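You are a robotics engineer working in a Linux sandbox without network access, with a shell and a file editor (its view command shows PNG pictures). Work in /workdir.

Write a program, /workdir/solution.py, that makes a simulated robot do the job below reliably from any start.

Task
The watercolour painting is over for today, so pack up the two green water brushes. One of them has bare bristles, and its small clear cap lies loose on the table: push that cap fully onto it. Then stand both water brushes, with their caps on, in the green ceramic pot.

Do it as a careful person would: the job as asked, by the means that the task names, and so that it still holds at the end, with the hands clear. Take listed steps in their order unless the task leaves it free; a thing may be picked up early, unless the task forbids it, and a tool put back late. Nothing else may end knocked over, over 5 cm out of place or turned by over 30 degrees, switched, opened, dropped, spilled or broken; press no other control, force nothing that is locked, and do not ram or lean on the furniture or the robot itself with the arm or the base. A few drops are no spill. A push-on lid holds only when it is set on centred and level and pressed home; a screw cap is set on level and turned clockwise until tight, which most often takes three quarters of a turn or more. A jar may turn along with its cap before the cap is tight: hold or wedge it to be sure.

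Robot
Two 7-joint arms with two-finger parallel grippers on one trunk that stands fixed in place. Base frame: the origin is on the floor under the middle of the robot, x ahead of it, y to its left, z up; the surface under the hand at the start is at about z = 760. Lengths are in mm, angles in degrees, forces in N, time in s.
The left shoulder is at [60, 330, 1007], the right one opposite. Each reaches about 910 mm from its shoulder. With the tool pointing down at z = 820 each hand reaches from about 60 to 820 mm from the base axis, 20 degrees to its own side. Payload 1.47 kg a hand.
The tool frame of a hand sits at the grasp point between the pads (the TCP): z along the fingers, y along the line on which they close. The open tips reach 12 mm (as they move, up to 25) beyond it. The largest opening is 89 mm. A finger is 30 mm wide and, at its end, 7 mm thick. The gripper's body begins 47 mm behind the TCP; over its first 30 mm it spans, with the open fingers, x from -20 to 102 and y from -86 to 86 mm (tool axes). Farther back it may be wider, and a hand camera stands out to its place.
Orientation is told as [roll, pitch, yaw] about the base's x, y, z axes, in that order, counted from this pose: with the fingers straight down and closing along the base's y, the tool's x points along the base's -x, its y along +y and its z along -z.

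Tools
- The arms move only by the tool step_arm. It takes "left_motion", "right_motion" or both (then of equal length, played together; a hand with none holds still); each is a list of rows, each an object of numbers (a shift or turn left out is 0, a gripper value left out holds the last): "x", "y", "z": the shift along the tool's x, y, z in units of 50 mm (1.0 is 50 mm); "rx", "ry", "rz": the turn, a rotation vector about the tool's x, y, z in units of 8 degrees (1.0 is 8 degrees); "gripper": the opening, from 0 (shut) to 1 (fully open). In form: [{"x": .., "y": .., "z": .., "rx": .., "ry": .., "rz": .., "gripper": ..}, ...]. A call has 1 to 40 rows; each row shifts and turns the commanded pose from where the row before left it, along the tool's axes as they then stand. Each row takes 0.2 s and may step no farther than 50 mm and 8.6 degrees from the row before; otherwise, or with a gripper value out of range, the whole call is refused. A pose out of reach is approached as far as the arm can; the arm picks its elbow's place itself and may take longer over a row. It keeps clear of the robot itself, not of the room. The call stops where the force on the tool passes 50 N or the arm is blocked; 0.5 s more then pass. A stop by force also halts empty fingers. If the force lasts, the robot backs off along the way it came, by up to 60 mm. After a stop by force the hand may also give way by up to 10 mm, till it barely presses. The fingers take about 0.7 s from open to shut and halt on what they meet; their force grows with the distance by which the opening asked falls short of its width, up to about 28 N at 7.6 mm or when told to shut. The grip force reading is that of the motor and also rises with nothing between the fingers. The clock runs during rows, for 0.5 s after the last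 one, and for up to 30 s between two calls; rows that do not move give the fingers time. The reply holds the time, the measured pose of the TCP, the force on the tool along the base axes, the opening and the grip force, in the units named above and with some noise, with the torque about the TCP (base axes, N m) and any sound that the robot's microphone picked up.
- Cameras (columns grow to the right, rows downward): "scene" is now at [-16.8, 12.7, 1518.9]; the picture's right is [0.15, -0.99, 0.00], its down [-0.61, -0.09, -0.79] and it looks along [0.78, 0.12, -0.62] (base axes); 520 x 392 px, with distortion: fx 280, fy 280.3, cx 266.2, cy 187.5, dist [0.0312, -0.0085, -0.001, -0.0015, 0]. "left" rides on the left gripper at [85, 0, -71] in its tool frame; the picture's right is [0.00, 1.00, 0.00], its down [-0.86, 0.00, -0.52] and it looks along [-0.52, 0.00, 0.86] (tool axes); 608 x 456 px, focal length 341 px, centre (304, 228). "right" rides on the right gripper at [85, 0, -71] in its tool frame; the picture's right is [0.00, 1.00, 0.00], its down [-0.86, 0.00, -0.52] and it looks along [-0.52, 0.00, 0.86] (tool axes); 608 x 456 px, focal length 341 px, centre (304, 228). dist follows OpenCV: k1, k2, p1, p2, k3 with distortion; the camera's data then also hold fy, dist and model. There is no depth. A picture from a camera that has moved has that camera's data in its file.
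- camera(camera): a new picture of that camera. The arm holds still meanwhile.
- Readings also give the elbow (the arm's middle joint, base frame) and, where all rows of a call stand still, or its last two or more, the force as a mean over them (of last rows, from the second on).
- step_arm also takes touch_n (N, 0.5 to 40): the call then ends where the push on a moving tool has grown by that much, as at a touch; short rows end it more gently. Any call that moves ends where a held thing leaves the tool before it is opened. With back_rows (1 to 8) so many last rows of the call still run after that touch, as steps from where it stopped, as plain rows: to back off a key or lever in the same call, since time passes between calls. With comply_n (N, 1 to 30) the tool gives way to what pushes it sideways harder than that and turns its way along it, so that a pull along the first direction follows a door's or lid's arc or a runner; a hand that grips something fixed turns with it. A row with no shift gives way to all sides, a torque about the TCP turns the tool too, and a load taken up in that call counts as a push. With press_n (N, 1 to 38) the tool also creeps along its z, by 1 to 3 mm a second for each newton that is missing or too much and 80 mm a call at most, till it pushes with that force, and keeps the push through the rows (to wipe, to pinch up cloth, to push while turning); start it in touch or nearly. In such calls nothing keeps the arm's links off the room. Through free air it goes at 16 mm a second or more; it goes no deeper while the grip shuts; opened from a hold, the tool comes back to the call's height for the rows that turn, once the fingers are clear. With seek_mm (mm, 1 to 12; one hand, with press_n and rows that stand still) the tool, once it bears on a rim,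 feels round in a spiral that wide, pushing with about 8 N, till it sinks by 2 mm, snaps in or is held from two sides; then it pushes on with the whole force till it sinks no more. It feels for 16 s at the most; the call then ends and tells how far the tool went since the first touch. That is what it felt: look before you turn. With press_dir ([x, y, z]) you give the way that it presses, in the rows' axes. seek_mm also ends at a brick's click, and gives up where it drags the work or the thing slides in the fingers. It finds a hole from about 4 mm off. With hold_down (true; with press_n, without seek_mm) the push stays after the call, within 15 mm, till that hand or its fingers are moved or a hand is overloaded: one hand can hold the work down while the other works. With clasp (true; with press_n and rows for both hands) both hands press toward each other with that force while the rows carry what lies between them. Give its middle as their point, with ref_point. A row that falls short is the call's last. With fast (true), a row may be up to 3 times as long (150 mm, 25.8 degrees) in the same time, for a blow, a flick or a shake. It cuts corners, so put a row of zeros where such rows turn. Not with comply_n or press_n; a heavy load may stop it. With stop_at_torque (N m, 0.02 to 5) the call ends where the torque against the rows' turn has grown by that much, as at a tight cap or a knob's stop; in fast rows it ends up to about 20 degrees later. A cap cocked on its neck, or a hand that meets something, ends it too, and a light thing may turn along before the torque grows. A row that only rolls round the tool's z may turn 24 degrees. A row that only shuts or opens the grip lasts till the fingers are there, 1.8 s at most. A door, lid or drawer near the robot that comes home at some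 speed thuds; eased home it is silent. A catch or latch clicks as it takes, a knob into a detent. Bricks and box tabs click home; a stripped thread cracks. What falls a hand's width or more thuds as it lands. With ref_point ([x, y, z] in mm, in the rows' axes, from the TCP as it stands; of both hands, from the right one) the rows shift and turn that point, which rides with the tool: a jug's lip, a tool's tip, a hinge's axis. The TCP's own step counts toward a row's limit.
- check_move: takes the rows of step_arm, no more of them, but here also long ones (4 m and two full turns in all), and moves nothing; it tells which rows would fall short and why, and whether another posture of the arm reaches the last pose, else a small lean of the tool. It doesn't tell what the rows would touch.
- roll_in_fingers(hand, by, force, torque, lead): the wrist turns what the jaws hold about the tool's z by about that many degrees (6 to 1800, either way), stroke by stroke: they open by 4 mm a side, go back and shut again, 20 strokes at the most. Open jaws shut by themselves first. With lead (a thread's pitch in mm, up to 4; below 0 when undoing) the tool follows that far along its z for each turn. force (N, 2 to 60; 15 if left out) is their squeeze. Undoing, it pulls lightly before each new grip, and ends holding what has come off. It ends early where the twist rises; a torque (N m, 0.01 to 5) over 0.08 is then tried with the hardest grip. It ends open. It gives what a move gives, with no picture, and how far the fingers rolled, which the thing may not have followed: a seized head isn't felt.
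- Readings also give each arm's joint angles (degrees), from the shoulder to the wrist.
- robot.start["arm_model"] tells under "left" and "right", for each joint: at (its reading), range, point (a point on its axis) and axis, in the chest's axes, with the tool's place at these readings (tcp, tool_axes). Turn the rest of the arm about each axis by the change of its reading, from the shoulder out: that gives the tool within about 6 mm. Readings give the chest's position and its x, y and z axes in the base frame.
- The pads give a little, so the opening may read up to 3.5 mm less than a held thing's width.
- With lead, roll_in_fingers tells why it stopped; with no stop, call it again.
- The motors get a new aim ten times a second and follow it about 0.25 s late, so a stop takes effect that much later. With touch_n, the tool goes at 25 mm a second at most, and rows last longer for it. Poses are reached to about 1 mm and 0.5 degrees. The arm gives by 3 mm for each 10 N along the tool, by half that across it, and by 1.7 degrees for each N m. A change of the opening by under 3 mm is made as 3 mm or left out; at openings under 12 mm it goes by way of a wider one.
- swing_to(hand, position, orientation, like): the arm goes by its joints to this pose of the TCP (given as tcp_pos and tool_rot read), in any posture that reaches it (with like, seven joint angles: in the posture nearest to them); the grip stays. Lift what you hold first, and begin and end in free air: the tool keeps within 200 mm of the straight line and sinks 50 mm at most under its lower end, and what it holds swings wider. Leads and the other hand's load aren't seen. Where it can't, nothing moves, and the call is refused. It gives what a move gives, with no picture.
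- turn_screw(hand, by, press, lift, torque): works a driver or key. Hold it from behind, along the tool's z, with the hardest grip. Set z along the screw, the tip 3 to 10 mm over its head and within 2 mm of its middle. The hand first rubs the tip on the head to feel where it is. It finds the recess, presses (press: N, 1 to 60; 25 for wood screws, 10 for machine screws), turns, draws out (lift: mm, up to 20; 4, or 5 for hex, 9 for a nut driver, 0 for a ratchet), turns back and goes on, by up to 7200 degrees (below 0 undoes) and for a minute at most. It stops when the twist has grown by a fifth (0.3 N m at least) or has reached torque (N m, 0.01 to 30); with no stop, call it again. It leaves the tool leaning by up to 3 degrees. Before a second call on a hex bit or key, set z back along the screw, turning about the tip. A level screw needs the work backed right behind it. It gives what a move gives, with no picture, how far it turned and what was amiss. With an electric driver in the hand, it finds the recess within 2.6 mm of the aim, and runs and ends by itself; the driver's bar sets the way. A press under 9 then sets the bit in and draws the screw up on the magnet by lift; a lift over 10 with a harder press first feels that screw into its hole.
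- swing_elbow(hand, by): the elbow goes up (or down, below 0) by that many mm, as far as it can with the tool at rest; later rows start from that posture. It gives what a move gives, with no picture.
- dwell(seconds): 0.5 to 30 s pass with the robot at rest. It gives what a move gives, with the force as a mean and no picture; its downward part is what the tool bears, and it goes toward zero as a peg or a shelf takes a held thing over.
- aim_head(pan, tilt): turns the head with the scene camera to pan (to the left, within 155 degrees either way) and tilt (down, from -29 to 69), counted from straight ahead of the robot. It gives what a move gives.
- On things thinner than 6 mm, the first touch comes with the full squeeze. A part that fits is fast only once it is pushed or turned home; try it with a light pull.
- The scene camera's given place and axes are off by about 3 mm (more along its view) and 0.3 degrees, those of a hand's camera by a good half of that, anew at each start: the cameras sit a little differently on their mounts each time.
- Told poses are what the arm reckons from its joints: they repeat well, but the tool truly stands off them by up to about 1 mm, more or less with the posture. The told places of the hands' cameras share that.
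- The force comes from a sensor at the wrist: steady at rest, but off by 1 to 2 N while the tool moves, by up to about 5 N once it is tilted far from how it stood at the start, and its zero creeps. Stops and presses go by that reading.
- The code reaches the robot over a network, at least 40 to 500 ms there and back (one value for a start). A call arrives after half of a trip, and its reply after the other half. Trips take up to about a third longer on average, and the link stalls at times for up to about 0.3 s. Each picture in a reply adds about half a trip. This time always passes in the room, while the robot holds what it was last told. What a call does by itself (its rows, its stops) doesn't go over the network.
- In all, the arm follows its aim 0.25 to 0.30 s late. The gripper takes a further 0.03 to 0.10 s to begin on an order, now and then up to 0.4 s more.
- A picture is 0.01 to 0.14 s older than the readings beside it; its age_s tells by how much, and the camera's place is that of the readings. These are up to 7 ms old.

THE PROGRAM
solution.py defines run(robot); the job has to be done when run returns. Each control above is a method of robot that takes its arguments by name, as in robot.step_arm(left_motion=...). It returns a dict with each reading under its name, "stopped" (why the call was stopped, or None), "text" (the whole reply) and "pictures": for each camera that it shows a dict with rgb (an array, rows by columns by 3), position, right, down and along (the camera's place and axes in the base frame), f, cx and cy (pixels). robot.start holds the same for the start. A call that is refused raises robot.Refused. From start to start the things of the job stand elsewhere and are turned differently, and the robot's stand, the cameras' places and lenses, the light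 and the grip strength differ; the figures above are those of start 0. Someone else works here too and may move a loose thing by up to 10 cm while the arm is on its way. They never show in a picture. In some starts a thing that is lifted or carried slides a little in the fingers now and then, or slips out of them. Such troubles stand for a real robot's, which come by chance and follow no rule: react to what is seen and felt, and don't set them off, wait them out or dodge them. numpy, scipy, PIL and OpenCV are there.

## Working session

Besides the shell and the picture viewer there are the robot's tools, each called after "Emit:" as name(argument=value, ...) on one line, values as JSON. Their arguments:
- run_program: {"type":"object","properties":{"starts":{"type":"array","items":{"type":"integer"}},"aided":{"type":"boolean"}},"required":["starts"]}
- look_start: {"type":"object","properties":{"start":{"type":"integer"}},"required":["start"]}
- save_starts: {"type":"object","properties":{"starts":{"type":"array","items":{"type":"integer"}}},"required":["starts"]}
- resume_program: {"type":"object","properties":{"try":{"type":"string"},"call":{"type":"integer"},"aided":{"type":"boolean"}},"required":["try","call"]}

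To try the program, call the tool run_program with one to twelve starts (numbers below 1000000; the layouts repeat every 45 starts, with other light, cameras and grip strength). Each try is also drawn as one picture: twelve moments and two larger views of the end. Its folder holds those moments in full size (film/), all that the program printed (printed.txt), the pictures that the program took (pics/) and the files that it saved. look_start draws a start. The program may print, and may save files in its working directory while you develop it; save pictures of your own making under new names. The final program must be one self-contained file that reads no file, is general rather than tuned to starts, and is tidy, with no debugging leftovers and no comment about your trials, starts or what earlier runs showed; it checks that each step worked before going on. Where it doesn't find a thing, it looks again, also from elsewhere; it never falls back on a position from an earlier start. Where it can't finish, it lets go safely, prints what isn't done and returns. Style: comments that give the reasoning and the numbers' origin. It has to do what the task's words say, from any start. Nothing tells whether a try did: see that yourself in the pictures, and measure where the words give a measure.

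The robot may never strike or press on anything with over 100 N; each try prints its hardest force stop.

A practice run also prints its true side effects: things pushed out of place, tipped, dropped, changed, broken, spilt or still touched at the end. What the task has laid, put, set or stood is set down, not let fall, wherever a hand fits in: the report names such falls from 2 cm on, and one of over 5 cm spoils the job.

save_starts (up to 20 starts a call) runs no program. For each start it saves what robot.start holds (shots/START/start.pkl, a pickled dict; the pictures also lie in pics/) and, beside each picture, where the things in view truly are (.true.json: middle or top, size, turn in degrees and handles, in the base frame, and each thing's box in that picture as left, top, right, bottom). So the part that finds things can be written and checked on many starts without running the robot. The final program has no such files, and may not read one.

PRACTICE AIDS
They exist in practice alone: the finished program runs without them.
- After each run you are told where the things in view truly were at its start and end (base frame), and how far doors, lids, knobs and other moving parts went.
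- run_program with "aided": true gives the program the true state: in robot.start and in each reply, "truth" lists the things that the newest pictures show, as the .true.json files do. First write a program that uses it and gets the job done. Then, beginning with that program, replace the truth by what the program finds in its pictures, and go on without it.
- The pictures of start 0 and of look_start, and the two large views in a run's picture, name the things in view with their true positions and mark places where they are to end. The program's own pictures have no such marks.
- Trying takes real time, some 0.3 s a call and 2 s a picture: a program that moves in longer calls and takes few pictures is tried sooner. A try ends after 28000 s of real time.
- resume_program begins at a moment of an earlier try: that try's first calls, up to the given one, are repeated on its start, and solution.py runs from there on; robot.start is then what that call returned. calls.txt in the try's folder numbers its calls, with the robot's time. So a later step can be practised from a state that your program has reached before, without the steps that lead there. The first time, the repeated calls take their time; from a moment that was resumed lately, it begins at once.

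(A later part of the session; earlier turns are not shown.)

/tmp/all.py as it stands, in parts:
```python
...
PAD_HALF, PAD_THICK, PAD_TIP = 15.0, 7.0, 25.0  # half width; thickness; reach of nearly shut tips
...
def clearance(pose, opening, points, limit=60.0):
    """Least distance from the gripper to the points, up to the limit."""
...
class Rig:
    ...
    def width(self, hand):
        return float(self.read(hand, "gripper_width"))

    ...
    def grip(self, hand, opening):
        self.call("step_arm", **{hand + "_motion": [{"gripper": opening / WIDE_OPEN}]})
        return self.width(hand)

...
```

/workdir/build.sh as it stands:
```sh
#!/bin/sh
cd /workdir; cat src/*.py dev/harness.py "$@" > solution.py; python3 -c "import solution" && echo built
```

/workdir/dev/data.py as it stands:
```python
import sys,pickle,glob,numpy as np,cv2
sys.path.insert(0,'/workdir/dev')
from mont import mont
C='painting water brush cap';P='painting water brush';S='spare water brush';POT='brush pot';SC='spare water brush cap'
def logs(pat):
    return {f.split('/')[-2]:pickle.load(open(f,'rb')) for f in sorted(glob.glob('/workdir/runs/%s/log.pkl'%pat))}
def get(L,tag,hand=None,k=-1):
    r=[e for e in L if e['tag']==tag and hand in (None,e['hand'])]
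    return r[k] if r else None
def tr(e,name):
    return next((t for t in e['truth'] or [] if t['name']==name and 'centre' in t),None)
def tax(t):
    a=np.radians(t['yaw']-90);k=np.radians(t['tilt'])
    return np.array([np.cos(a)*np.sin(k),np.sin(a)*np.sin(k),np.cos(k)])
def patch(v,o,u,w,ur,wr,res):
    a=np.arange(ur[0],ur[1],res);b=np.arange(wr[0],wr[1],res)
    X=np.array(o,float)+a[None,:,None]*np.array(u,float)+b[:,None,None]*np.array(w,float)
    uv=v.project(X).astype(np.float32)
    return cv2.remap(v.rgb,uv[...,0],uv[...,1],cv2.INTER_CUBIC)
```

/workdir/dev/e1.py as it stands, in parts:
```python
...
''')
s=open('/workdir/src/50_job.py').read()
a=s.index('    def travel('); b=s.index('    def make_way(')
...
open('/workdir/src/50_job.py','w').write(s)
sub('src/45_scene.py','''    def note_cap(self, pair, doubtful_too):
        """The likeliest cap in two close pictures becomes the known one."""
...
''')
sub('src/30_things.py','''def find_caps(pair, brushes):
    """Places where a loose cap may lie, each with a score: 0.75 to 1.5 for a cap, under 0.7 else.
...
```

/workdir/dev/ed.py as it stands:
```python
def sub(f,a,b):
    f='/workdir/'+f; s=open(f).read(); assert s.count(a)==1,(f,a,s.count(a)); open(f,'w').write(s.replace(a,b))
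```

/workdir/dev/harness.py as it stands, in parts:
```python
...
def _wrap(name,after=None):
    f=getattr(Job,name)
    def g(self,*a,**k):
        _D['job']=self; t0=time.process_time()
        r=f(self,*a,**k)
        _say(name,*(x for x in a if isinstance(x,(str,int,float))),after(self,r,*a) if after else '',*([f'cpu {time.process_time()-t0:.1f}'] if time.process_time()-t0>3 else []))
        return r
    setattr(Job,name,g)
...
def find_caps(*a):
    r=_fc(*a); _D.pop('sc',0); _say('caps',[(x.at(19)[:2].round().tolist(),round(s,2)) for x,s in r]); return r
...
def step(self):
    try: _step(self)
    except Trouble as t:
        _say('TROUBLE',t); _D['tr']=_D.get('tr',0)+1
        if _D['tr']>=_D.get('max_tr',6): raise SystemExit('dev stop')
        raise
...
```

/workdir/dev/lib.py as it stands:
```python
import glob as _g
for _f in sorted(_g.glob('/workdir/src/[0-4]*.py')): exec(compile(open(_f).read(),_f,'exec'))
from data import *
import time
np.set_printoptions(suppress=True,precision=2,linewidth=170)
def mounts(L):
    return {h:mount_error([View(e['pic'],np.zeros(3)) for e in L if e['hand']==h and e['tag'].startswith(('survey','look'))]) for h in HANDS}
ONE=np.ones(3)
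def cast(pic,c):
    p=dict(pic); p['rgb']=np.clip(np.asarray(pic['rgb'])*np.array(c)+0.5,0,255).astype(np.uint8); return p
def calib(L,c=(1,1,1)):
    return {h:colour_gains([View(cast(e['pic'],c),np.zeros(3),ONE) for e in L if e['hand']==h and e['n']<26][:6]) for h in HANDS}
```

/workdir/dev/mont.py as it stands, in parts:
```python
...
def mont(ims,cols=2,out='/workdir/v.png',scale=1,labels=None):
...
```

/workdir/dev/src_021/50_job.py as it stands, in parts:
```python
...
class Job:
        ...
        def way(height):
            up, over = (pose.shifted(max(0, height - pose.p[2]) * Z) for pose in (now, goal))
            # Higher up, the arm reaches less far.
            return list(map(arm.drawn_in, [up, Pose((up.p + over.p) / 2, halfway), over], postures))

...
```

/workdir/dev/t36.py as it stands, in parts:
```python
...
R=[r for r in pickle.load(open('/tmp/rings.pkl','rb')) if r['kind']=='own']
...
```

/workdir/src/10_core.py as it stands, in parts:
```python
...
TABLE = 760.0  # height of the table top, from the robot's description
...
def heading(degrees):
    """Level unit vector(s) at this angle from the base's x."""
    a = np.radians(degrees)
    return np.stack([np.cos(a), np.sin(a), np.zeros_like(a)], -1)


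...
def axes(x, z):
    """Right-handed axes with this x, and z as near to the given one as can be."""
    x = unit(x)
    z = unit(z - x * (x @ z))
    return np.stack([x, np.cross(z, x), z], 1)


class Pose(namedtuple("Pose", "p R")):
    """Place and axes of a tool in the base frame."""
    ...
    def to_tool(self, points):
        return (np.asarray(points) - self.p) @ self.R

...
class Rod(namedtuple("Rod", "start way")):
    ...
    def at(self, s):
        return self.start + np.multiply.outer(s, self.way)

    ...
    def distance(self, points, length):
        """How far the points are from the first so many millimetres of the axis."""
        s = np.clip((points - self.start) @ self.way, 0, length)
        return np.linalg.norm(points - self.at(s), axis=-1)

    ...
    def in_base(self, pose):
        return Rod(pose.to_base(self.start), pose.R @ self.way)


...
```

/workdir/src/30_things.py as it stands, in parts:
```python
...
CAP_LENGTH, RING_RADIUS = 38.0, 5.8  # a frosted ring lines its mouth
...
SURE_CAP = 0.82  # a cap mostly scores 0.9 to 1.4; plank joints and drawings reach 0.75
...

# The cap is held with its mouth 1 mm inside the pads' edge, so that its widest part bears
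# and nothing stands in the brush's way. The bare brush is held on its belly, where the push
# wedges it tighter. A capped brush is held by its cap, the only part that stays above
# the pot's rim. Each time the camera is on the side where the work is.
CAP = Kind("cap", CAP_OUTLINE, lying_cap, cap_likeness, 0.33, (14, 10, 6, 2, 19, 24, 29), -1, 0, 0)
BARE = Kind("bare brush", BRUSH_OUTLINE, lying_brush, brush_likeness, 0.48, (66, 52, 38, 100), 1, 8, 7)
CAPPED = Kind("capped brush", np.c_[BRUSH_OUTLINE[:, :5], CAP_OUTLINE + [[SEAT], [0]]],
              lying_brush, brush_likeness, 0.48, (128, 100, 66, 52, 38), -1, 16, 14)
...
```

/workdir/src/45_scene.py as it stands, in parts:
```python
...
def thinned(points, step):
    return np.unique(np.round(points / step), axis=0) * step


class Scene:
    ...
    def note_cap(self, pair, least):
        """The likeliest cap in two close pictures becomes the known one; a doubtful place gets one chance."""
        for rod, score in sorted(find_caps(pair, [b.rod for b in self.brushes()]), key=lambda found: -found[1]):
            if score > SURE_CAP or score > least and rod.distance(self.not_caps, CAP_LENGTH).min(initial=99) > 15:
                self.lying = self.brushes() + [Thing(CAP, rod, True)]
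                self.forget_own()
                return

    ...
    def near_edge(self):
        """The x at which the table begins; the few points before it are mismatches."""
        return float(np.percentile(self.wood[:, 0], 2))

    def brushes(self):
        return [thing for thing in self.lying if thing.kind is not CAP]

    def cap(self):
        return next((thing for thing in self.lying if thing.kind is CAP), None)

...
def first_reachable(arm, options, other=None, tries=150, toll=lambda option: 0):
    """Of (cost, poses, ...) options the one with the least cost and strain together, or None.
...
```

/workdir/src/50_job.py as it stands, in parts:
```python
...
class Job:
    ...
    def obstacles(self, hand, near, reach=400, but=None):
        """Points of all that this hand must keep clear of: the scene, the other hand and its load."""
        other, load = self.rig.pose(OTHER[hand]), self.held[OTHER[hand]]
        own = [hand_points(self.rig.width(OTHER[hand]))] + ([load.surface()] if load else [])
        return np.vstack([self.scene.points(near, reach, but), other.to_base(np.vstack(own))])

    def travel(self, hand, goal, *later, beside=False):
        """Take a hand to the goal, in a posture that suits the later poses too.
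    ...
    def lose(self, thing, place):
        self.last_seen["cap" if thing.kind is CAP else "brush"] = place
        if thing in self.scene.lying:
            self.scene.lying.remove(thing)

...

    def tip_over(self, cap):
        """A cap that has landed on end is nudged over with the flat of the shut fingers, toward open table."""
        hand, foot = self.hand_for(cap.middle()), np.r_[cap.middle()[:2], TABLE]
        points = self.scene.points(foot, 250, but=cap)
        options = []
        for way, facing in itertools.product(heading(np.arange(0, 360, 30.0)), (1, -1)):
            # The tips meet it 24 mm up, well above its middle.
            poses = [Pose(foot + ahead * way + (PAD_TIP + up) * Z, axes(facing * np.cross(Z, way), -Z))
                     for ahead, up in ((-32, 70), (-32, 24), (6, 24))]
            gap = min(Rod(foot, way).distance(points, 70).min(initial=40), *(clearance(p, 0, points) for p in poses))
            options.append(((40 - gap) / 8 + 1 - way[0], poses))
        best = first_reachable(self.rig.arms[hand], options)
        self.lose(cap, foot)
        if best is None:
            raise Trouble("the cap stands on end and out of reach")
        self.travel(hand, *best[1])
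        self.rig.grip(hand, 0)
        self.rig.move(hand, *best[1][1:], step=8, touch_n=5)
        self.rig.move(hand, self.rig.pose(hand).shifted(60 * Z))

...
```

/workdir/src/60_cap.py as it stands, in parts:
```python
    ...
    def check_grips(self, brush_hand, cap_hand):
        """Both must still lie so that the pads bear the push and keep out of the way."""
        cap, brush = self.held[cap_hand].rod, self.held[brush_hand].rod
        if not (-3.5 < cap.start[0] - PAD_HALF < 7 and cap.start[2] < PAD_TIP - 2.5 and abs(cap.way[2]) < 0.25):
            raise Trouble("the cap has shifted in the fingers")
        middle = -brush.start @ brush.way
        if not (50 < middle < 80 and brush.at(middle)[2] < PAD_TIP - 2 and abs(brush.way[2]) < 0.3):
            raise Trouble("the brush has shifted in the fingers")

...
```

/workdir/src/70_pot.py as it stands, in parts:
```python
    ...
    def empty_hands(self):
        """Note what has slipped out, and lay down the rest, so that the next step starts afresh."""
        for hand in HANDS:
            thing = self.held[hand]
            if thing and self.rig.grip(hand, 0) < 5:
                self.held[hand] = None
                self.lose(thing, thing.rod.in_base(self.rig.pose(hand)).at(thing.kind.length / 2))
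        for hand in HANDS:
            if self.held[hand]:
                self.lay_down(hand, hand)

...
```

```bash
cd /workdir; python3 - <<'E'
import sys; sys.path.insert(0,'dev')
from ed import sub
sub('src/60_cap.py','''        if not (-3.5 < cap.start[0] - PAD_HALF < 7 and cap.start[2] < PAD_TIP - 2.5 and abs(cap.way[2]) < 0.25):
''','''        square = -3.5 < cap.start[0] - PAD_HALF < 7 and cap.start[2] < PAD_TIP - 2.5 and abs(cap.way[2]) < 0.25
        # The cap tapers, so the opening tells of a long slide too: at the mouth it reads 12 to 12.5.
        if not square or self.rig.width(cap_hand) < 11.5:
''')
sub('src/50_job.py','''    def tip_over(self, cap):''','''    def open_low(self, hand):
        """What slips may get caught behind the pads; so they open over bare wood, just above what may lie there."""
        now = self.rig.pose(hand)
        points, options = self.obstacles(hand, now.p, 700), []
        for spot, side in itertools.product(thinned(self.scene.wood, 40), heading(np.arange(0, 360, 45.0))):
            pose = Pose(np.r_[spot[:2], TABLE + PAD_TIP + 28], axes(side, -Z))
            over_edge = max(0, self.scene.near_edge() + 200 - spot[0])
            options.append((np.linalg.norm(pose.p - now.p) / 80 + over_edge / 30 + 1 - side @ now.R[:, 0], [pose]))
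        best = first_reachable(self.rig.arms[hand], options,
                               toll=lambda option: 0 if clearance(*option[1], 30, points) > 40 else np.inf)
        if best:
            self.travel(hand, *best[1])
        self.rig.grip(hand, 30)

    def tip_over(self, cap):''')
sub('src/70_pot.py','''                self.lose(thing, thing.rod.in_base(self.rig.pose(hand)).at(thing.kind.length / 2))
''','''                self.lose(thing, thing.rod.in_base(self.rig.pose(hand)).at(thing.kind.length / 2))
                if thing.kind is not CAPPED:  # held by its end, a capped brush always tips out
                    self.open_low(hand)
''')
sub('src/45_scene.py','''        """The likeliest cap in two close pictures becomes the known one; a doubtful place gets one chance."""
        for rod, score in sorted(find_caps(pair, [b.rod for b in self.brushes()]), key=lambda found: -found[1]):
            if score > SURE_CAP or score > least and rod.distance(self.not_caps, CAP_LENGTH).min(initial=99) > 15:
''','''        """The likeliest cap in two close pictures becomes the known one; each miss at a place raises the bar there."""
        for rod, score in sorted(find_caps(pair, [b.rod for b in self.brushes()]), key=lambda found: -found[1]):
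            misses = np.sum(rod.distance(self.not_caps, CAP_LENGTH) < 15)
            if score > (SURE_CAP + 0.1 * (misses - 1) if misses else least):
''')
E
cat >> dev/harness.py <<'E'
_wrap('open_low',lambda j,r,h:f"{j.rig.pose(h).p}")
E
sed -i "s/_D.get('max_tr',6)/_D.get('max_tr',10)/" dev/harness.py
awk 'length>120{print FILENAME":"FNR": "length}' src/*.py; ./build.sh; grep -n "cap c\|TROUBLE" runs/034_start203/trace.txt | cut -c1-200
```

```text
built
8:[34 79] plan_grasp left cap cost 5.3 proper False [ 2.  -0.  20.8] z[ 0.13 -0.05 -0.99]
12:[46 105] check_hold left cap c[-17.7   0.   20.3] w[-1.    0.01 -0.06] 12.5 true[-16.7  -0.1  19.3][-1.    0.02 -0.08] [0.51]
20:[57 131] plan_grasp left cap cost 0.0 proper True [14.   0.  18.5] z[ 0.  0. -1.]
30:[83 180] check_hold left cap c[-6.7  0.1 21.9] w[-1.   -0.    0.09] 12.5 true[-5.8  0.3 20.8][-1.    0.01  0.04] [0.82]
35:[88 200] check_hold left cap c[-7.1 -0.  22.6] w[-0.99 -0.    0.12] 12.5 true[-6.3  0.5 20.1][-0.92 -0.35 -0.17] [0.56]
37:[89 200] measure_cap right left cap c[-7.8 -0.  23.4] w[-0.99 -0.    0.12] 12.5 true[-7.1  0.1 20.5][-0.92 -0.35 -0.17] [0.65]
38:[89 200] TROUBLE the cap has shifted in the fingers
53:[113 264] plan_grasp left cap cost 0.0 proper True [14.   0.  18.5] z[ 0.  0. -1.]
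61:[137 305] check_hold left cap c[-5.8  0.2 22. ] w[-0.99  0.    0.1 ] 12.5 true[-5.3  1.2 20.7][-1.    0.02  0.05] [0.59]
66:[144 325] check_hold left cap c[-5.3 -0.  21.5] w[-1.    0.    0.08] 12.5 true[-6.1  0.3 20.6][-0.93 -0.33 -0.18] [0.66]
68:[145 325] measure_cap right left cap c[-6.2 -0.  22.7] w[-1.    0.    0.08] 12.5 true[-6.1  0.3 20.6][-0.93 -0.33 -0.18] [0.79]
69:[147 329] measure_brush right left bare brush c[ 5.5 -0.1 18.1] w[ 1.    0.   -0.07] 19.1 true[ 6.2  0.7 17.2][ 1.    0.   -0.06] | cap c[-7.6 -0.2 22.7] w[-1.    0.    0.08] 12.5 true[-4.8  0.4 20
```

```bash
cd /workdir; python3 - <<'E'
import sys; sys.path.insert(0,'dev')
from ed import sub
sub('src/30_things.py','''# The cap is held with its mouth 1 mm inside the pads' edge, so that its widest part bears
# and nothing stands in the brush's way.''','''# The cap is held with its mouth flush with the pads' edge, so that its widest part bears
# and the pads keep off the brush's collar.''')
sub('src/30_things.py','(14, 10, 6, 2, 19, 24, 29)','(15.5, 10, 6, 2, 19, 24, 29)')
E
grep -n -A5 "^# The cap is held" src/30_things.py; ./build.sh
```

```text
323:# The cap is held with its mouth flush with the pads' edge, so that its widest part bears
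324-# and the pads keep off the brush's collar. The bare brush is held on its belly, where the push
325-# wedges it tighter. A capped brush is held by its cap, the only part that stays above
326-# the pot's rim. Each time the camera is on the side where the work is.
327-CAP = Kind("cap", CAP_OUTLINE, lying_cap, cap_likeness, 0.33, (15.5, 10, 6, 2, 19, 24, 29), -1, 0, 0)
328-BARE = Kind("bare brush", BRUSH_OUTLINE, lying_brush, brush_likeness, 0.48, (66, 52, 38, 100), 1, 8, 7)
built
```

Emit:
run_program(starts=[310,209,253,211], aided=true)

```text
start 310: the program ran to its end; ended at 440 s after 303 calls; force stops 0; side effects: none; picture: runs/036_start310/film.png
truly, at the start (base frame, mm): painting water brush middle [652.0, -182.0, 768.0], turned -179.0 degrees; spare water brush middle [705.0, 197.0, 768.0], turned -79.0 degrees; brush pot middle [435.0, 373.0, 810.0], turned -74.0 degrees; stamped watercolour card middle [667.0, -9.0, 760.0], its own corners [[584.0, 87.0, 760.0], [593.0, -131.0, 760.0], [722.0, -125.0, 760.0], [794.0, 96.0, 760.0]], 100% lying open; black gesso jar lid middle [669.0, 270.0, 814.0], turned 5.0 degrees; spare water brush cap middle [646.0, 185.0, 771.0], turned -79.0 degrees; black gesso jar middle [669.0, 270.0, 789.0], turned 5.0 degrees; upper clip handle middle [712.0, 235.0, 770.0], turned to -0.0 degrees (shut 0.0, open 24.0); heat tool switch middle [719.0, 375.0, 804.0], slid to 0.0 (shut 0.0, open 8.0)
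truly, at the end (base frame, mm): painting water brush middle [428.0, 349.0, 840.0], turned -101.0 degrees; spare water brush middle [443.0, 362.0, 832.0], turned 36.0 degrees; painting water brush cap middle [423.0, 334.0, 898.0], turned -14.0 degrees; spare water brush cap middle [440.0, 329.0, 882.0], turned 35.0 degrees; brush pot middle [435.0, 373.0, 810.0], turned -74.0 degrees; flat gesso brush middle [659.0, 534.0, 765.0], turned -2.0 degrees; white art board middle [660.0, -500.0, 761.0], turned -3.0 degrees; heat tool cord middle [695.0, 540.0, 767.0]; heat tool middle [722.0, 411.0, 782.0], turned 86.0 degrees; black gesso jar lid middle [669.0, 270.0, 814.0], turned 5.0 degrees; quarter sheet of kitchen paper middle [725.0, -345.0, 760.0], its own corners [[663.0, -298.0, 760.0], [678.0, -407.0, 760.0], [787.0, -392.0, 760.0], [772.0, -283.0, 760.0]], 100% lying open; black gesso jar middle [669.0, 270.0, 789.0], turned 5.0 degrees; peony rubber stamp middle [840.0, -575.0, 771.0], turned -95.0 degrees; sprig rubber stamp middle [830.0, -470.0, 771.0], turned -86.0 degrees
truly, parts that move: upper clip handle turns from 0 (shut) to 24 (open) degrees: -0 at the start, -0 to -0 on the way, -0 at the end; heat tool switch slides from 0 (shut) to 8 (open) mm: 0 at the start, 0 to 0 on the way, 0 at the end; journal cover turns from 0 (shut) to 189 (open) degrees: -0 at the start, -0 to -0 on the way, -0 at the end
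Trying again: the left arm was stopped: stopped in row 2 (left hand): the held thing left the tool; the commanded pose is now the measured one.
Trying again: the left arm was stopped: stopped in row 2 (left hand): the held thing left the tool; the commanded pose is now the measured one.

start 209: the program ran to its end; ended at 592 s after 390 calls; force stops 0; side effects: none; picture: runs/036_start209/film.png
truly, at the start (base frame, mm): painting water brush middle [652.0, -182.0, 768.0], turned -179.0 degrees; brush pot top [422.0, 258.0, 767.0], turned -166.0 degrees; spare water brush middle [705.0, 197.0, 768.0], turned -79.0 degrees; brush pot middle [422.0, 258.0, 810.0], turned -166.0 degrees; stamped watercolour card middle [667.0, -8.0, 760.0], its own corners [[584.0, 87.0, 760.0], [593.0, -130.0, 760.0], [722.0, -124.0, 760.0], [794.0, 96.0, 760.0]], 100% lying open; black gesso jar lid middle [669.0, 270.0, 814.0], turned 5.0 degrees; spare water brush cap middle [646.0, 185.0, 771.0], turned -79.0 degrees; black gesso jar middle [669.0, 270.0, 789.0], turned 5.0 degrees; upper clip handle middle [712.0, 235.0, 770.0], turned to -0.0 degrees (shut 0.0, open 24.0); heat tool switch middle [719.0, 375.0, 804.0], slid to 0.0 (shut 0.0, open 8.0); wide letter clip middle [715.0, 231.0, 764.0], turned -142.0 degrees; painting water brush cap middle [750.0, 180.0, 765.0], turned -112.0 degrees; black disc magnet middle [829.0, -186.0, 770.0], turned -98.0 degrees; heat tool middle [721.0, 411.0, 782.0], turned 86.0 degrees; quarter sheet of kitchen paper middle [725.0, -345.0, 760.0], its own corners [[663.0, -298.0, 760.0], [678.0, -407.0, 760.0], [787.0, -392.0, 760.0], [772.0, -283.0, 760.0]], 100% lying open
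truly, at the end (base frame, mm): painting water brush middle [411.0, 234.0, 840.0], turned -69.0 degrees; spare water brush middle [424.0, 248.0, 831.0], turned 124.0 degrees; flat gesso brush middle [659.0, 534.0, 765.0], turned -2.0 degrees; white art board middle [660.0, -500.0, 761.0], turned -3.0 degrees; heat tool cord middle [695.0, 540.0, 767.0]; black ink pad lid middle [660.0, -720.0, 774.0], turned -94.0 degrees; black ink pad middle [660.0, -720.0, 767.0], turned -94.0 degrees; painting water brush cap middle [404.0, 221.0, 898.0], turned -71.0 degrees; brush pot middle [422.0, 258.0, 810.0], turned -166.0 degrees; spare water brush cap middle [438.0, 217.0, 880.0], turned 124.0 degrees; heat tool middle [721.0, 411.0, 782.0], turned 86.0 degrees; black gesso jar lid middle [669.0, 270.0, 814.0], turned 5.0 degrees; quarter sheet of kitchen paper middle [725.0, -345.0, 760.0], its own corners [[663.0, -298.0, 760.0], [678.0, -407.0, 760.0], [787.0, -392.0, 760.0], [772.0, -283.0, 760.0]], 100% lying open; black gesso jar middle [669.0, 270.0, 789.0], turned 5.0 degrees; peony rubber stamp middle [840.0, -575.0, 771.0], turned -95.0 degrees; sprig rubber stamp middle [830.0, -470.0, 771.0], turned -86.0 degrees
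truly, parts that move: upper clip handle turns from 0 (shut) to 24 (open) degrees: -0 at the start, -0 to -0 on the way, -0 at the end; heat tool switch slides from 0 (shut) to 8 (open) mm: 0 at the start, 0 to 0 on the way, 0 at the end; journal cover turns from 0 (shut) to 189 (open) degrees: -0 at the start, -0 to -0 on the way, -0 at the end
Trying again: the left arm was stopped: stopped in row 9 (right hand): the held thing left the tool; the commanded pose is now the measured one.
Trying again: the cap has shifted in the fingers.
Trying again: the right arm was stopped: stopped in row 6 (right hand): the held thing left the tool; the commanded pose is now the measured one.
Trying again: the right arm was stopped: stopped in row 1 (right hand): the held thing left the tool; the commanded pose is now the measured one.

start 253: the program ran to its end; ended at 514 s after 296 calls; force stops 0; side effects: none; picture: runs/036_start253/film.png
truly, at the start (base frame, mm): painting water brush middle [702.0, -132.0, 768.0], turned -179.0 degrees; spare water brush middle [755.0, 247.0, 768.0], turned -79.0 degrees; black ink pad lid middle [710.0, -670.0, 774.0], turned -94.0 degrees; brush pot middle [621.0, 93.0, 810.0], turned 20.0 degrees; black ink pad middle [710.0, -670.0, 767.0], turned -94.0 degrees; white art board middle [710.0, -450.0, 761.0], turned -3.0 degrees; spare water brush cap middle [696.0, 235.0, 771.0], turned -79.0 degrees; black gesso jar lid middle [719.0, 320.0, 814.0], turned 5.0 degrees; black gesso jar middle [719.0, 320.0, 789.0], turned 5.0 degrees; stamped watercolour card middle [718.0, 41.0, 760.0], its own corners [[635.0, 137.0, 760.0], [643.0, -81.0, 760.0], [771.0, -75.0, 760.0], [844.0, 146.0, 760.0]],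 100% lying open; upper clip handle middle [762.0, 285.0, 770.0], turned to -0.0 degrees (shut 0.0, open 24.0)
truly, at the end (base frame, mm): painting water brush middle [603.0, 105.0, 838.0], turned -101.0 degrees; spare water brush middle [613.0, 87.0, 831.0], turned 9.0 degrees; flat gesso brush middle [709.0, 584.0, 765.0], turned -2.0 degrees; black ink pad lid middle [710.0, -670.0, 774.0], turned -94.0 degrees; black ink pad middle [710.0, -670.0, 767.0], turned -94.0 degrees; white art board middle [710.0, -450.0, 761.0], turned -3.0 degrees; heat tool cord middle [745.0, 590.0, 767.0]; heat tool middle [772.0, 461.0, 782.0], turned 86.0 degrees; black gesso jar lid middle [719.0, 320.0, 814.0], turned 5.0 degrees; black gesso jar middle [719.0, 320.0, 789.0], turned 5.0 degrees
truly, parts that move: upper clip handle turns from 0 (shut) to 24 (open) degrees: -0 at the start, -0 to -0 on the way, -0 at the end; journal cover turns from 0 (shut) to 189 (open) degrees: -0 at the start, -0 to -0 on the way, -0 at the end; heat tool switch slides from 0 (shut) to 8 (open) mm: 0 at the start, 0 to 0 on the way, 0 at the end
Trying again: the left arm was stopped: stopped in row 2 (left hand): the held thing left the tool; the commanded pose is now the measured one.
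Trying again: the left arm was stopped: stopped in row 4 (left hand): the held thing left the tool; the commanded pose is now the measured one.

start 211: the program ran to its end; ended at 1047 s after 715 calls; force stops 0; side effects: none; picture: runs/036_start211/film.png
truly, at the start (base frame, mm): painting water brush middle [652.0, -182.0, 768.0], turned -179.0 degrees; spare water brush middle [705.0, 197.0, 768.0], turned -79.0 degrees; brush pot middle [357.0, 122.0, 810.0], turned 144.0 degrees; black gesso jar lid middle [669.0, 270.0, 814.0], turned 5.0 degrees; black gesso jar middle [669.0, 270.0, 789.0], turned 5.0 degrees; spare water brush cap middle [646.0, 185.0, 771.0], turned -79.0 degrees; heat tool switch middle [719.0, 375.0, 804.0], slid to 0.0 (shut 0.0, open 8.0); upper clip handle middle [712.0, 235.0, 770.0], turned to -0.0 degrees (shut 0.0, open 24.0); wide letter clip middle [715.0, 231.0, 764.0], turned -142.0 degrees; heat tool middle [722.0, 411.0, 782.0], turned 86.0 degrees; white art board middle [660.0, -500.0, 761.0], turned -3.0 degrees; painting water brush cap middle [750.0, 180.0, 765.0], turned -112.0 degrees; black ink pad lid middle [660.0, -720.0, 774.0], turned -94.0 degrees; black ink pad middle [660.0, -720.0, 767.0], turned -94.0 degrees
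truly, at the end (base frame, mm): painting water brush middle [355.0, 97.0, 840.0], turned -113.0 degrees; spare water brush middle [366.0, 114.0, 831.0], turned 10.0 degrees; flat gesso brush middle [659.0, 534.0, 765.0], turned -2.0 degrees; white art board middle [661.0, -501.0, 761.0], turned -3.0 degrees; heat tool cord middle [695.0, 540.0, 767.0]; black ink pad lid middle [660.0, -720.0, 774.0], turned -94.0 degrees; black ink pad middle [660.0, -720.0, 767.0], turned -94.0 degrees; heat tool middle [722.0, 411.0, 782.0], turned 86.0 degrees; black gesso jar lid middle [669.0, 270.0, 814.0], turned 5.0 degrees; quarter sheet of kitchen paper middle [725.0, -345.0, 760.0], its own corners [[663.0, -298.0, 760.0], [678.0, -407.0, 760.0], [787.0, -392.0, 760.0], [772.0, -283.0, 760.0]], 100% lying open; black gesso jar middle [669.0, 270.0, 789.0], turned 5.0 degrees; peony rubber stamp middle [840.0, -575.0, 771.0], turned -95.0 degrees; sprig rubber stamp middle [830.0, -470.0, 771.0], turned -86.0 degrees
truly, parts that move: heat tool switch slides from 0 (shut) to 8 (open) mm: 0 at the start, 0 to 0 on the way, 0 at the end; upper clip handle turns from 0 (shut) to 24 (open) degrees: -0 at the start, -0 to -0 on the way, -0 at the end; journal cover turns from 0 (shut) to 189 (open) degrees: -0 at the start, -0 to -0 on the way, -0 at the end
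Trying again: the left arm was stopped: stopped in row 2 (left hand): the held thing left the tool; the commanded pose is now the measured one.
Trying again: the cap is not at [655. -60.].
Trying again: the cap is not at [ 620. -417.].
Trying again: the cap is not at [ 621. -419.].
Trying again: the cap is not at [ 621. -418.].
Trying again: the brush can't be made out before the cap.
Trying again: the left arm was stopped: stopped in row 2 (left hand): the held thing left the tool; the commanded pose is now the measured one.
Trying again: the left arm was stopped: stopped in row 7 (left hand): the held thing left the tool; the commanded pose is now the measured one.
```

```bash
cd /workdir; python3 dev/sum.py '036*' | sed 's/; the commanded.*//' | cut -c1-1500; grep -n "caps \|inspect\|TROUBLE\|open_low\|sight.*cap \|HEARD" runs/036_start211/trace.txt | cut -c1-170 | head -40
```

```text
036_start209 caps(1.34,0.32,0.56,0.58) caps() g0.0 g5.3! scap.81 scap.8 e0.5 h.53 e-0.5 LAY caps(1.34,0.47,0.47) g0.0 g0.0 sbare.81 sbare.79 e0.1 h.87 LEFT 
   71:TROUBLE the left arm was stopped: stopped in row 9 (right hand): the held thing left the tool
   POT0 caps(0.4,0.35,0.57,0.56) g0.0 g0.0 sbare.83 sbare.84 e0.1 h.91 scap.68 scap.63 e0.4 h.96 meet897. h.6 h.87 
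   118:TROUBLE the cap has shifted in the fingers
   LEFT THUD LEFT e-5.0 LAY POT0 caps(1.33,0.64,0.61,0.52) caps(0.41,0.43,0.34,0.38) g0.0 g0.0 sbare.82 sbare.79 e0.1 h.87 LEFT 
   165:TROUBLE the right arm was stopped: stopped in row 1 (right hand): the held thing left the tool
   POT0 caps(0.28) g0.0 g0.0 sbare.81 sbare.81 e0.2 h.87 scap.67 scap.52 e0.5 h.83 meet897. h.92 h.84 gap0.3 h.56 SNAP P15.4 h.67 P-4.2 h.61 h.64 e0.9 POT1 g1.4 scapp.63 scapp.63 e-0.1 h.71 h.61 e0.8 POT2
036_start211 caps(1.28,0.47,0.33,0.49) caps(0.74,0.72,0.66,0.7) g0.0 g5.3! scap.8 scap.81 e0.6 h.65 e-0.2 LAY caps(1.28,0.61,0.44,0.34) g0.0 g0.0 sbare.81 sbare.8 e0.4 h.88 scap.71 scap.71 e0.6 LEFT 
   80:TROUBLE the left arm was stopped: stopped in row 2 (left hand): the held thing left the tool
   e-0.2 LAY caps(0.81,0.84,0.79,0.7) g0.0 g0.0 sbare.81 sbare.81 e0.0 h.87 scap.43 scap.4 e1.6 
   121:TROUBLE the cap is not at [655. -60.]
   e-0.1 LAY caps(0.87,0.78,0.66,0.38) gNONE g4.9! g0.0 sbare.8 sbare.78 e0.3 h.84 e-0.5 LAY caps(0.37,0.27) g0.0 g0.0 sbare.76 sbare.77 e0.3 h.85 scap.42 scap.35 e3.2 
   181:TROUBLE the cap is not at [ 620. -417.]
   e-0.3 LAY caps(0.51,0.51,0.44,0.51) caps(0.9,0.81,0.36,0.37) g0.0 g0.0 sbare.8 sbare.78 e0.5 h.87 scap.47 scap.41 e3.2 
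   222:TROUBLE the cap is not at [ 621. -419.]
   e-0.2 LAY caps(0.39,0.39,0.35,0.33) caps(0.98,0.78,0.76,0.73) g0.0 g0.0 sbare.81 sbare.75 e0.4 h.9 scap.43 scap.35 e3.2 
   264:TROUBLE the cap is not at [ 621. -418.]
   e-0.2 LAY caps(0.35,0.38,0.39,0.44) caps(0.81,0.94,0.73,0.74) caps(0.35,0.34,0.33,0.31) caps(0.61,0.35,0.62,0.44) caps(0.6,0.58,0.46,0.42) caps() caps(0.44,0.35,0.38,0.49) caps() caps(0.33,0.33,0.48,0.35) caps(0.51) caps(0.43) caps(1.33) g0.0 g0.0 sbare.78 sbare.76 e0.3 h.85 scap.57 scap.55 e0.4 h.79 meet897. h.93 h.83 
   358:TROUBLE the brush can't be made out before the cap
   e-1.1 LAY e-1.2 LAY caps(1.2,0.61,0.41,0.35) caps() g0.0 g0.0 sbare.82 sbare.8 e0.4 h.89 scap.7 scap.66 e0.5 h.93 meet897. h.93 h.83 gap0.9 h.62 SNAP P21.6 h.71 P-3.3 h.64 h.65 e0.6 POT1 g1.4 scapp.65 scapp.66 e0.3 LEFT 
   493:TROUBLE the left arm was stopped: stopped in row 2 (left hand): the held thing left the tool
   POT1 g1.1 scapp.65 scapp.67 e0.5 h.73 LEFT 
   520:TROUBLE the left arm was stopped: stopped in row 7 (left hand): the held thing left the tool
   POT1 g0.0 scapp.59 scapp.63 e0.6 h.69 h.6 e-1.1 POT2
036_start253 caps(1.24,0.47,0.49,0.42) caps(0.42,0.33,0.35) g0.0 g5.8! scap.7 scap.7 e-0.3 h.65 e0.4 LAY caps(1.46,0.92,0.72,0.73) g0.0 g0.0 sbare.79 sbare.76 e1.0 h.84 scap.53 scap.5 e-0.2 h.94 meet938. h.91 h.83 gap1.1 h.54 SNAP P18.9 h.66 P-4.1 h.6 h.42 e4.3 POT1 g1.4 scapp.66 scapp.67 e-0.7 LEFT 
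   163:TROUBLE the left arm was stopped: stopped in row 2 (left hand): the held thing left the tool
   POT1 g3.3 scapp.71 scapp.68 e-0.7 h.75 LEFT THUD 
   192:TROUBLE the left arm was stopped: stopped in row 4 (left hand): the held thing left the tool
   POT1 g1.4 scapp.68 scapp.68 e-0.8 h.73 h.45 e1.1 POT2
036_start310 caps(1.19) caps(0.46,0.3) g0.0 g5.6! scap.78 scap.75 e-0.6 h.55 e0.2 LAY caps(1.2) g0.0 g0.0 sbare.78 sbare.79 e-0.2 h.89 scap.76 scap.75 e-0.4 h.73 meet897. h.94 h.83 gap2.1 h.51 SNAP P20.2 h.69 P-3.4 h.52 h.56 e2.0 POT1 g1.2 scapp.62 scapp.61 e-1.2 LEFT 
   174:TROUBLE the left arm was stopped: stopped in row 2 (left hand): the held thing left the tool
   POT1 g1.4 scapp.6 scapp.6 e-1.2 LEFT 
   201:TROUBLE the left arm was stopped: stopped in row 2 (left hand): the held thing left the tool
   POT1 g1.7 scapp.61 scapp.6 e-0.9 h.7 h.56 e0.6 POT2
2:[28 53] caps [([749.0, 181.0], 1.28), ([721.0, 92.0], 0.47), ([806.0, 219.0], 0.33), ([640.0, 89.0], 0.49)]
3:[28 53] inspect [701. 197. 768.] ['bare brush [ 653.  -256.8  764.4] [-0.01  1.    0.05]', 'capped brush [776.4 212.5 764.4] [-0.98 -0.21  0.05]', 'cap [766.8 173.4 766
4:[32 62] caps [([706.0, -30.0], 0.74), ([603.0, -52.0], 0.72), ([666.0, -41.0], 0.66), ([654.0, -63.0], 0.7)]
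5:[32 62] inspect [ 652. -183.  768.] ['capped brush [776.4 212.5 764.4] [-0.98 -0.21  0.05]', 'cap [766.8 173.4 766.5] [-0.93  0.37 -0.05]', 'bare brush [ 652.3 -257.   
8:[35 71] sight left cap [767.2 173.1 766.5] [-0.92  0.38 -0.05] [0.8]
9:[37 72] sight left cap [767.3 173.2 766.5] [-0.93  0.37 -0.05] [0.81]
16:[55 101] caps [([686.0, 120.0], 1.28), ([779.0, 76.0], 0.61), ([790.0, 7.0], 0.44), ([775.0, 96.0], 0.34)]
17:[55 101] inspect [687. 120. 766.] ['bare brush [ 652.3 -257.   764.4] [-0.02  1.    0.05]', 'capped brush [776.2 211.2 764.4] [-0.98 -0.2   0.05]', 'cap [705.2 119.2 7
25:[70 129] sight left cap [705.4 119.2 766.5] [-1.    0.03 -0.05] [0.71]
26:[73 132] sight left cap [705.  119.4 766.5] [-1.    0.03 -0.05] [0.71]
29:[80 141] TROUBLE the left arm was stopped: stopped in row 2 (left hand): the held thing left the tool; the commanded pose is now the measured one
30:[83 145] open_low left [679.4 120.4 812.7]
36:[95 168] caps [([707.0, -29.0], 0.81), ([662.0, -62.0], 0.84), ([603.0, -51.0], 0.79), ([667.0, -45.0], 0.7)]
37:[95 168] inspect [ 660. -172.  768.] ['capped brush [776.2 211.2 764.4] [-0.98 -0.2   0.05]', 'bare brush [ 660.5 -246.7  764.4] [0.   1.   0.05]', 'cap [644.2 -69.  7
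45:[111 197] sight left cap [638.9 -63.6 766.5] [ 0.97  0.22 -0.05] [0.43]
46:[115 201] sight left cap [637.6 -67.1 766.5] [ 0.93  0.37 -0.05] [0.4]
48:[121 209] TROUBLE the cap is not at [655. -60.]
54:[133 233] caps [([624.0, -417.0], 0.87), ([701.0, -421.0], 0.78), ([656.0, -418.0], 0.66), ([723.0, -298.0], 0.38)]
55:[133 233] inspect [ 630. -322.  768.] ['capped brush [776.2 211.2 764.4] [-0.98 -0.2   0.05]', 'bare brush [ 630.7 -396.7  764.4] [-0.01  1.    0.05]', 'cap [ 605.5 -4
67:[156 290] caps [([634.0, 157.0], 0.37), ([650.0, 40.0], 0.27)]
68:[156 290] inspect [546.  36. 768.] ['capped brush [776.2 211.2 764.4] [-0.98 -0.2   0.05]', 'cap [ 605.5 -417.6  766.5] [ 1.    0.04 -0.05]', 'bare brush [492.6 -15.6 
75:[171 316] sight right cap [ 602.5 -418.7  766.5] [ 1.    0.07 -0.05] [0.42]
76:[173 317] sight right cap [ 601.5 -418.4  766.5] [ 0.99  0.08 -0.05] [0.35]
78:[181 327] TROUBLE the cap is not at [ 620. -417.]
83:[192 345] caps [([591.0, -22.0], 0.51), ([582.0, -46.0], 0.51), ([585.0, -77.0], 0.44), ([578.0, 14.0], 0.51)]
84:[192 345] inspect [516.  36. 768.] ['capped brush [776.2 211.2 764.4] [-0.98 -0.2   0.05]', 'bare brush [462.3 -16.  764.4] [0.7  0.71 0.05]'] cpu 4.2
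85:[198 360] caps [([624.0, -419.0], 0.9), ([624.0, -419.0], 0.81), ([724.0, -331.0], 0.36), ([716.0, -458.0], 0.37)]
86:[198 360] inspect 270 0.82 [ 620. -417.  766.] ['capped brush [776.2 211.2 764.4] [-0.98 -0.2   0.05]', 'bare brush [462.3 -16.  764.4] [0.7  0.71 0.05]', 'cap [ 605.5
93:[212 384] sight right cap [ 602.1 -419.8  766.5] [ 1.    0.08 -0.05] [0.47]
94:[215 386] sight right cap [ 601.6 -420.   766.5] [ 1.    0.08 -0.05] [0.41]
96:[222 395] TROUBLE the cap is not at [ 621. -419.]
101:[233 412] caps [([600.0, 82.0], 0.39), ([605.0, -4.0], 0.39), ([618.0, 41.0], 0.35), ([619.0, 112.0], 0.33)]
102:[233 412] inspect [516.  36. 768.] ['capped brush [776.2 211.2 764.4] [-0.98 -0.2   0.05]', 'bare brush [461.3 -18.  764.4] [0.7  0.71 0.05]'] cpu 4.9
103:[239 428] caps [([624.0, -418.0], 0.98), ([658.0, -410.0], 0.78), ([680.0, -421.0], 0.76), ([697.0, -412.0], 0.73)]
104:[239 428] inspect 270 0.82 [ 621. -419.  766.] ['capped brush [776.2 211.2 764.4] [-0.98 -0.2   0.05]', 'bare brush [461.3 -18.  764.4] [0.7  0.71 0.05]', 'cap [ 605.
111:[254 453] sight right cap [ 602.4 -419.3  766.5] [ 1.    0.08 -0.05] [0.43]
112:[256 455] sight right cap [ 602.6 -419.5  766.5] [ 0.99  0.09 -0.05] [0.35]
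114:[264 464] TROUBLE the cap is not at [ 621. -418.]
119:[275 482] caps [([619.0, 46.0], 0.35), ([605.0, -5.0], 0.38), ([585.0, -97.0], 0.39), ([591.0, -23.0], 0.44)]
120:[275 482] inspect [516.  36. 768.] ['capped brush [776.2 211.2 764.4] [-0.98 -0.2   0.05]', 'bare brush [461.  -16.5 764.4] [0.7  0.71 0.05]'] cpu 4.4
```

```bash
cd /workdir; grep -n "^\[35[0-9] \|^\[34[5-9] " runs/036_start211/trace.txt | cut -c1-260;  grep -n "^\[11[0-9] \|^\[12[0-9] \|^\[13[0-5] " runs/036_start209/trace.txt | cut -c1-260; cd dev; python3 - <<'E'
from lib import *
ims=[];lab=[]
for run,ns in (('036_start211',range(350,359)),('036_start209',range(110,119))):
    L=list(logs(run).values())[0]
    for e in L:
        if e['n'] in ns:
            ims.append(e['pic']['rgb'][...,::-1].copy()); lab.append(f"{run[-3:]} {e['n']} {e['tag']} {e['hand']}")
            t=tr(e,C); p=Pose(*e['poses']['left']); q=Pose(*e['poses']['right']); b=tr(e,P)
            print(lab[-1],t and p.to_tool(t['centre']),b and q.to_tool(b['centre']),e['width'])
mont(ims,3,scale=0.8,labels=lab)
E
```

```text
155:[348 624] check_hold left cap c[-2.6 -0.1 20.4] w[-1.   -0.    0.07] 12.4 true[-1.7 -1.1 20.2][1.   0.02 0.05] [0.79]
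156:[348 624] plan_meeting right left [530. -39. 897.] z[ 0.28  0.2  -0.94] cpu 3.8
157:[348 624] way left [725. 118. 831.] [725. 118. 831.] [725. 178. 856.] [725. 238. 881.] [725. 238. 881.] cpu 0.1
158:[349 632] way right [430. -11. 830.] [430. -11. 830.] [480. -25. 863.] [530. -39. 897.] [530. -39. 897.] cpu 0.0
159:[350 636] way left [725. 238. 880.] [725. 238. 880.] [647. 166. 879.] [570.  93. 879.] [570.  93. 879.] cpu 0.1
160:[354 642] check_hold left cap c[-2.2 -0.  20.1] w[-1.   -0.    0.06] 12.4 true[-2.1 -0.3 20.8][-0.42 -0.35  0.84] [0.93]
161:[355 642] check_hold right bare brush c[10.6  0.  17.1] w[ 1.    0.01 -0.05] 19.2 true[10.  -0.  17.6][ 1.    0.01 -0.07] [0.83, 0.77]
162:[355 642] measure_cap right left cap c[-3.1 -0.1 21.4] w[-1.   -0.    0.06] 12.4 true[-2.1 -0.3 20.8][-0.42 -0.35  0.84] [1.0]
163:[358 647] TROUBLE the brush can't be made out before the cap
44:[112 200] check_hold left cap c[-2.9 -0.1 21.5] w[-1.   -0.    0.07] 12.3 true[-3.5  0.1 20.9][-1.    0.02  0.05] [0.96]
45:[112 200] plan_meeting right left [530. -38. 897.] z[ 0.28  0.2  -0.94] cpu 4.0
46:[112 200] way left [661. 119. 832.] [661. 119. 832.] [701. 159. 832.] [741. 199. 832.] [741. 199. 832.] cpu 0.1
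47:[113 207] way right [ 651. -210.  831.] [ 651. -210.  831.] [ 590. -124.  864.] [530. -38. 897.] [530. -38. 897.] cpu 0.0
48:[114 210] way left [741. 199. 831.] [741. 199. 831.] [656. 146. 855.] [572.  93. 880.] [572.  93. 880.] cpu 0.1
49:[117 216] check_hold left cap c[10.4 -0.  26.9] w[-0.93 -0.    0.36] 12.0 true[31.4 -0.5 15.4][-0.93 -0.37 -0.06] [0.6]
50:[118 216] check_hold right bare brush c[ 7.2  0.1 17.6] w[ 1.   -0.   -0.05] 19.2 true[ 6.   0.2 18.1][ 1.   -0.01 -0.05] [0.87, 0.8]
51:[118 216] measure_cap right left cap c[11.5 -0.1 25.2] w[-0.93 -0.    0.36] 12.0 true[31.5 -1.2 14.7][-0.93 -0.37 -0.06] [0.6]
52:[118 216] TROUBLE the cap has shifted in the fingers
53:[120 218] way right [529. -39. 897.] [529. -39. 932.] [ 529. -159.  915.] [ 529. -279.  897.] [ 529. -279.  897.] cpu 0.0
54:[121 223] STOP stopped in row 6 (right hand): the held thing left the tool; the commanded pose is now the measured one
55:[121 223] HEARD thud
56:[123 225] way left [531.  53. 859.] [531.  53. 859.] [531.  93. 859.] [531. 133. 859.] [531. 133. 859.] cpu 0.0
57:[126 232] open_low right [ 520.2 -200.   812.6]
58:[126 232] way left [531. 134. 859.] [531. 134. 859.] [535. 130. 846.] [540. 127. 833.] [540. 127. 833.] cpu 0.0
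59:[128 240] STOP stopped in row 7 (left hand): the held thing left the tool; the commanded pose is now the measured one
60:[129 243] feel_down left early -5.0
61:[131 245] lay_down left left cap [540.  104.5 766.5] [-0.    1.   -0.05]
62:[131 245] empty_hands  cpu 4.4
211 354 check_hold left [-2.12 -0.31 20.82] [10.01 -0.01 17.59] {'left': 12.4, 'right': 19.2}
211 355 check_hold right [-2.12 -0.31 20.82] [10.01 -0.01 17.59] {'left': 12.4, 'right': 19.2}
211 358 measure_brush left [29.7  -0.07 15.9 ] [10.44 -0.19 17.66] {'left': 9.2, 'right': 19.2}
209 112 check_hold left [-3.47  0.12 20.9 ] [ 6.03  0.05 17.59] {'left': 12.3, 'right': 19.2}
209 117 check_hold left [31.44 -0.51 15.42] [ 5.98  0.2  18.07] {'left': 12.0, 'right': 19.2}
209 118 check_hold right [31.49 -1.25 14.75] [ 5.98  0.2  18.07] {'left': 12.0, 'right': 19.2}
```

View /workdir/v.png

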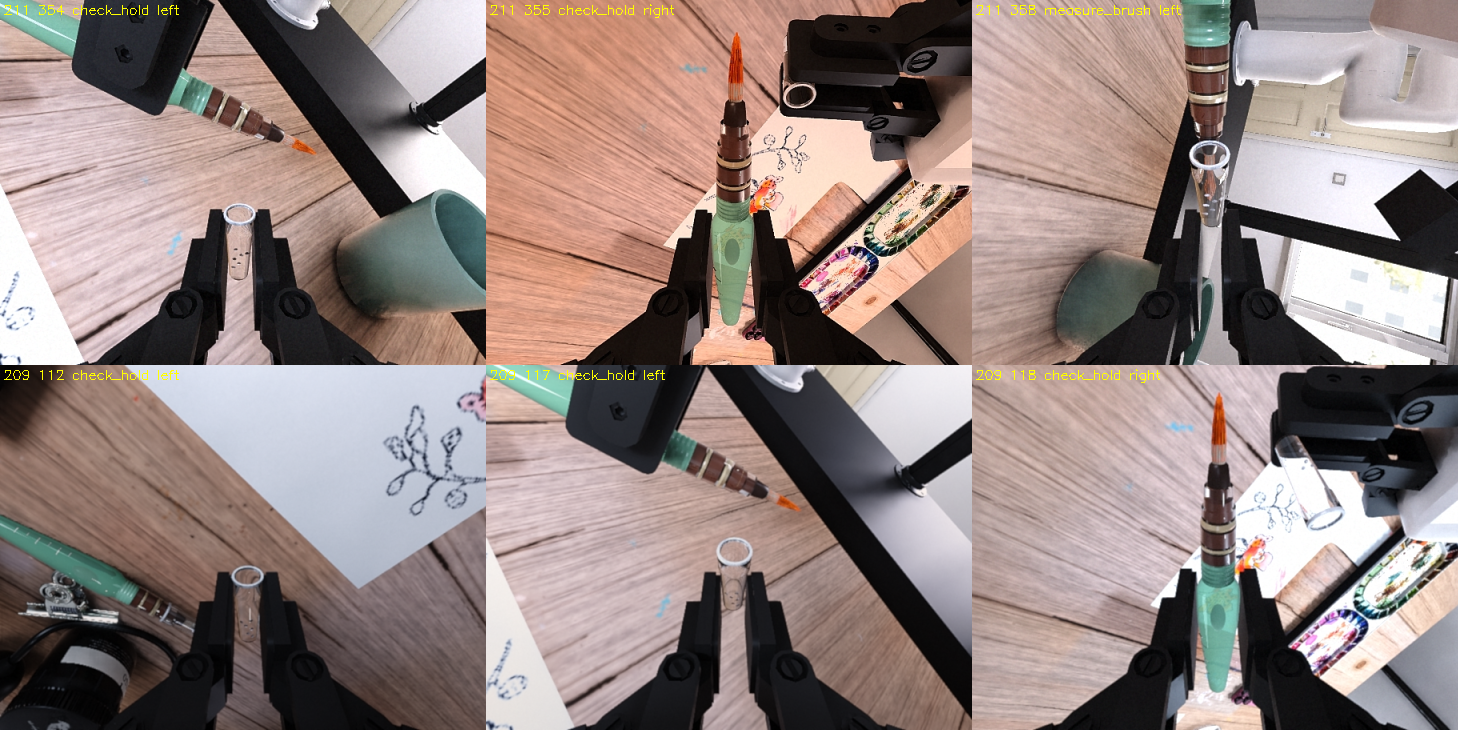

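```bash
cd /workdir; grep -n "last_seen\|SURE_CAP\|least" src/45_scene.py src/50_job.py src/70_pot.py src/30_things.py | cut -c1-190; python3 - <<'E'
import glob,re
top=[]
for f in sorted(glob.glob('/workdir/runs/03*/trace.txt')+glob.glob('/workdir/runs/02[1-9]*/trace.txt')):
    for l in open(f):
        if '] caps ' in l:
            s=[float(x) for x in re.findall(r'\], ([\d.-]+)\)',l)]
            if s and max(s)>0.72: top.append(max(s))
print(sorted(top))
E
```

```text
src/45_scene.py:62:    def note_cap(self, pair, least):
src/45_scene.py:66:            if score > (SURE_CAP + 0.1 * (misses - 1) if misses else least):
src/45_scene.py:116:    """Of (cost, poses, ...) options the one with the least cost and strain together, or None.
src/45_scene.py:120:    best, least = None, np.inf
src/45_scene.py:122:        if option[0] >= least or tries == 0:
src/45_scene.py:125:        if cost < least:
src/45_scene.py:127:            if strain < 3 and cost + strain < least:
src/45_scene.py:128:                best, least = option, cost + strain
src/50_job.py:51:        self.last_seen = {}  # where a thing went missing, by kind: the search begins there
src/50_job.py:106:        def clear(poses, least=24):  # the arm lags behind its aim, and so cuts corners
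src/50_job.py:107:            return all(gap(pose) > least for pose in poses)
src/50_job.py:197:    def inspect(self, point, height=CLOSE, least=SURE_CAP):
src/50_job.py:203:                self.scene.note_cap(pair, least)
src/50_job.py:207:        first = self.last_seen.get(what, np.array([580, 0, TABLE]))
src/50_job.py:208:        for aside, least in ((0, SURE_CAP), (1, 0.7), (-1, 0.5)):
src/50_job.py:210:                self.inspect(place, height, least)
src/50_job.py:216:        self.last_seen["cap" if thing.kind is CAP else "brush"] = place
src/50_job.py:262:        if score < kind.least:
src/70_pot.py:70:            self.last_seen["pot"], scene.pot = scene.pot, None
src/70_pot.py:85:        self.last_seen["brush"] = self.scene.pot
src/70_pot.py:103:            self.last_seen["pot"], scene.pot = scene.pot, None
src/30_things.py:197:SURE_CAP = 0.82  # a cap mostly scores 0.9 to 1.4; plank joints and drawings reach 0.75
src/30_things.py:213:    def mean(image, where, least):
src/30_things.py:215:        return total / np.maximum(share, least)
src/30_things.py:308:    least: float  # the likeness from which a close picture is taken to show it
[0.74, 0.74, 0.79, 0.79, 0.81, 0.84, 0.85, 0.85, 0.87, 0.87, 0.9, 0.94, 0.97, 0.98, 1.05, 1.06, 1.08, 1.09, 1.1, 1.13, 1.14, 1.15, 1.15, 1.18, 1.19, 1.19, 1.2, 1.2, 1.2, 1.2, 1.2, 1.2, 1.2, 1.22, 1.22, 1.22, 1.22, 1.22, 1.23, 1.23, 1.23, 1.24, 1.24, 1.24, 1.24, 1.24, 1.25, 1.25, 1.25, 1.26, 1.27, 1.28, 1.28, 1.28, 1.28, 1.28, 1.28, 1.28, 1.29, 1.29, 1.29, 1.29, 1.29, 1.3, 1.3, 1.3, 1.31, 1.31, 1.32, 1.32, 1.32, 1.32, 1.33, 1.33, 1.34, 1.34, 1.34, 1.34, 1.34, 1.34, 1.34, 1.35, 1.36, 1.36, 1.37, 1.37, 1.37, 1.42, 1.45, 1.46, 1.48]
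```

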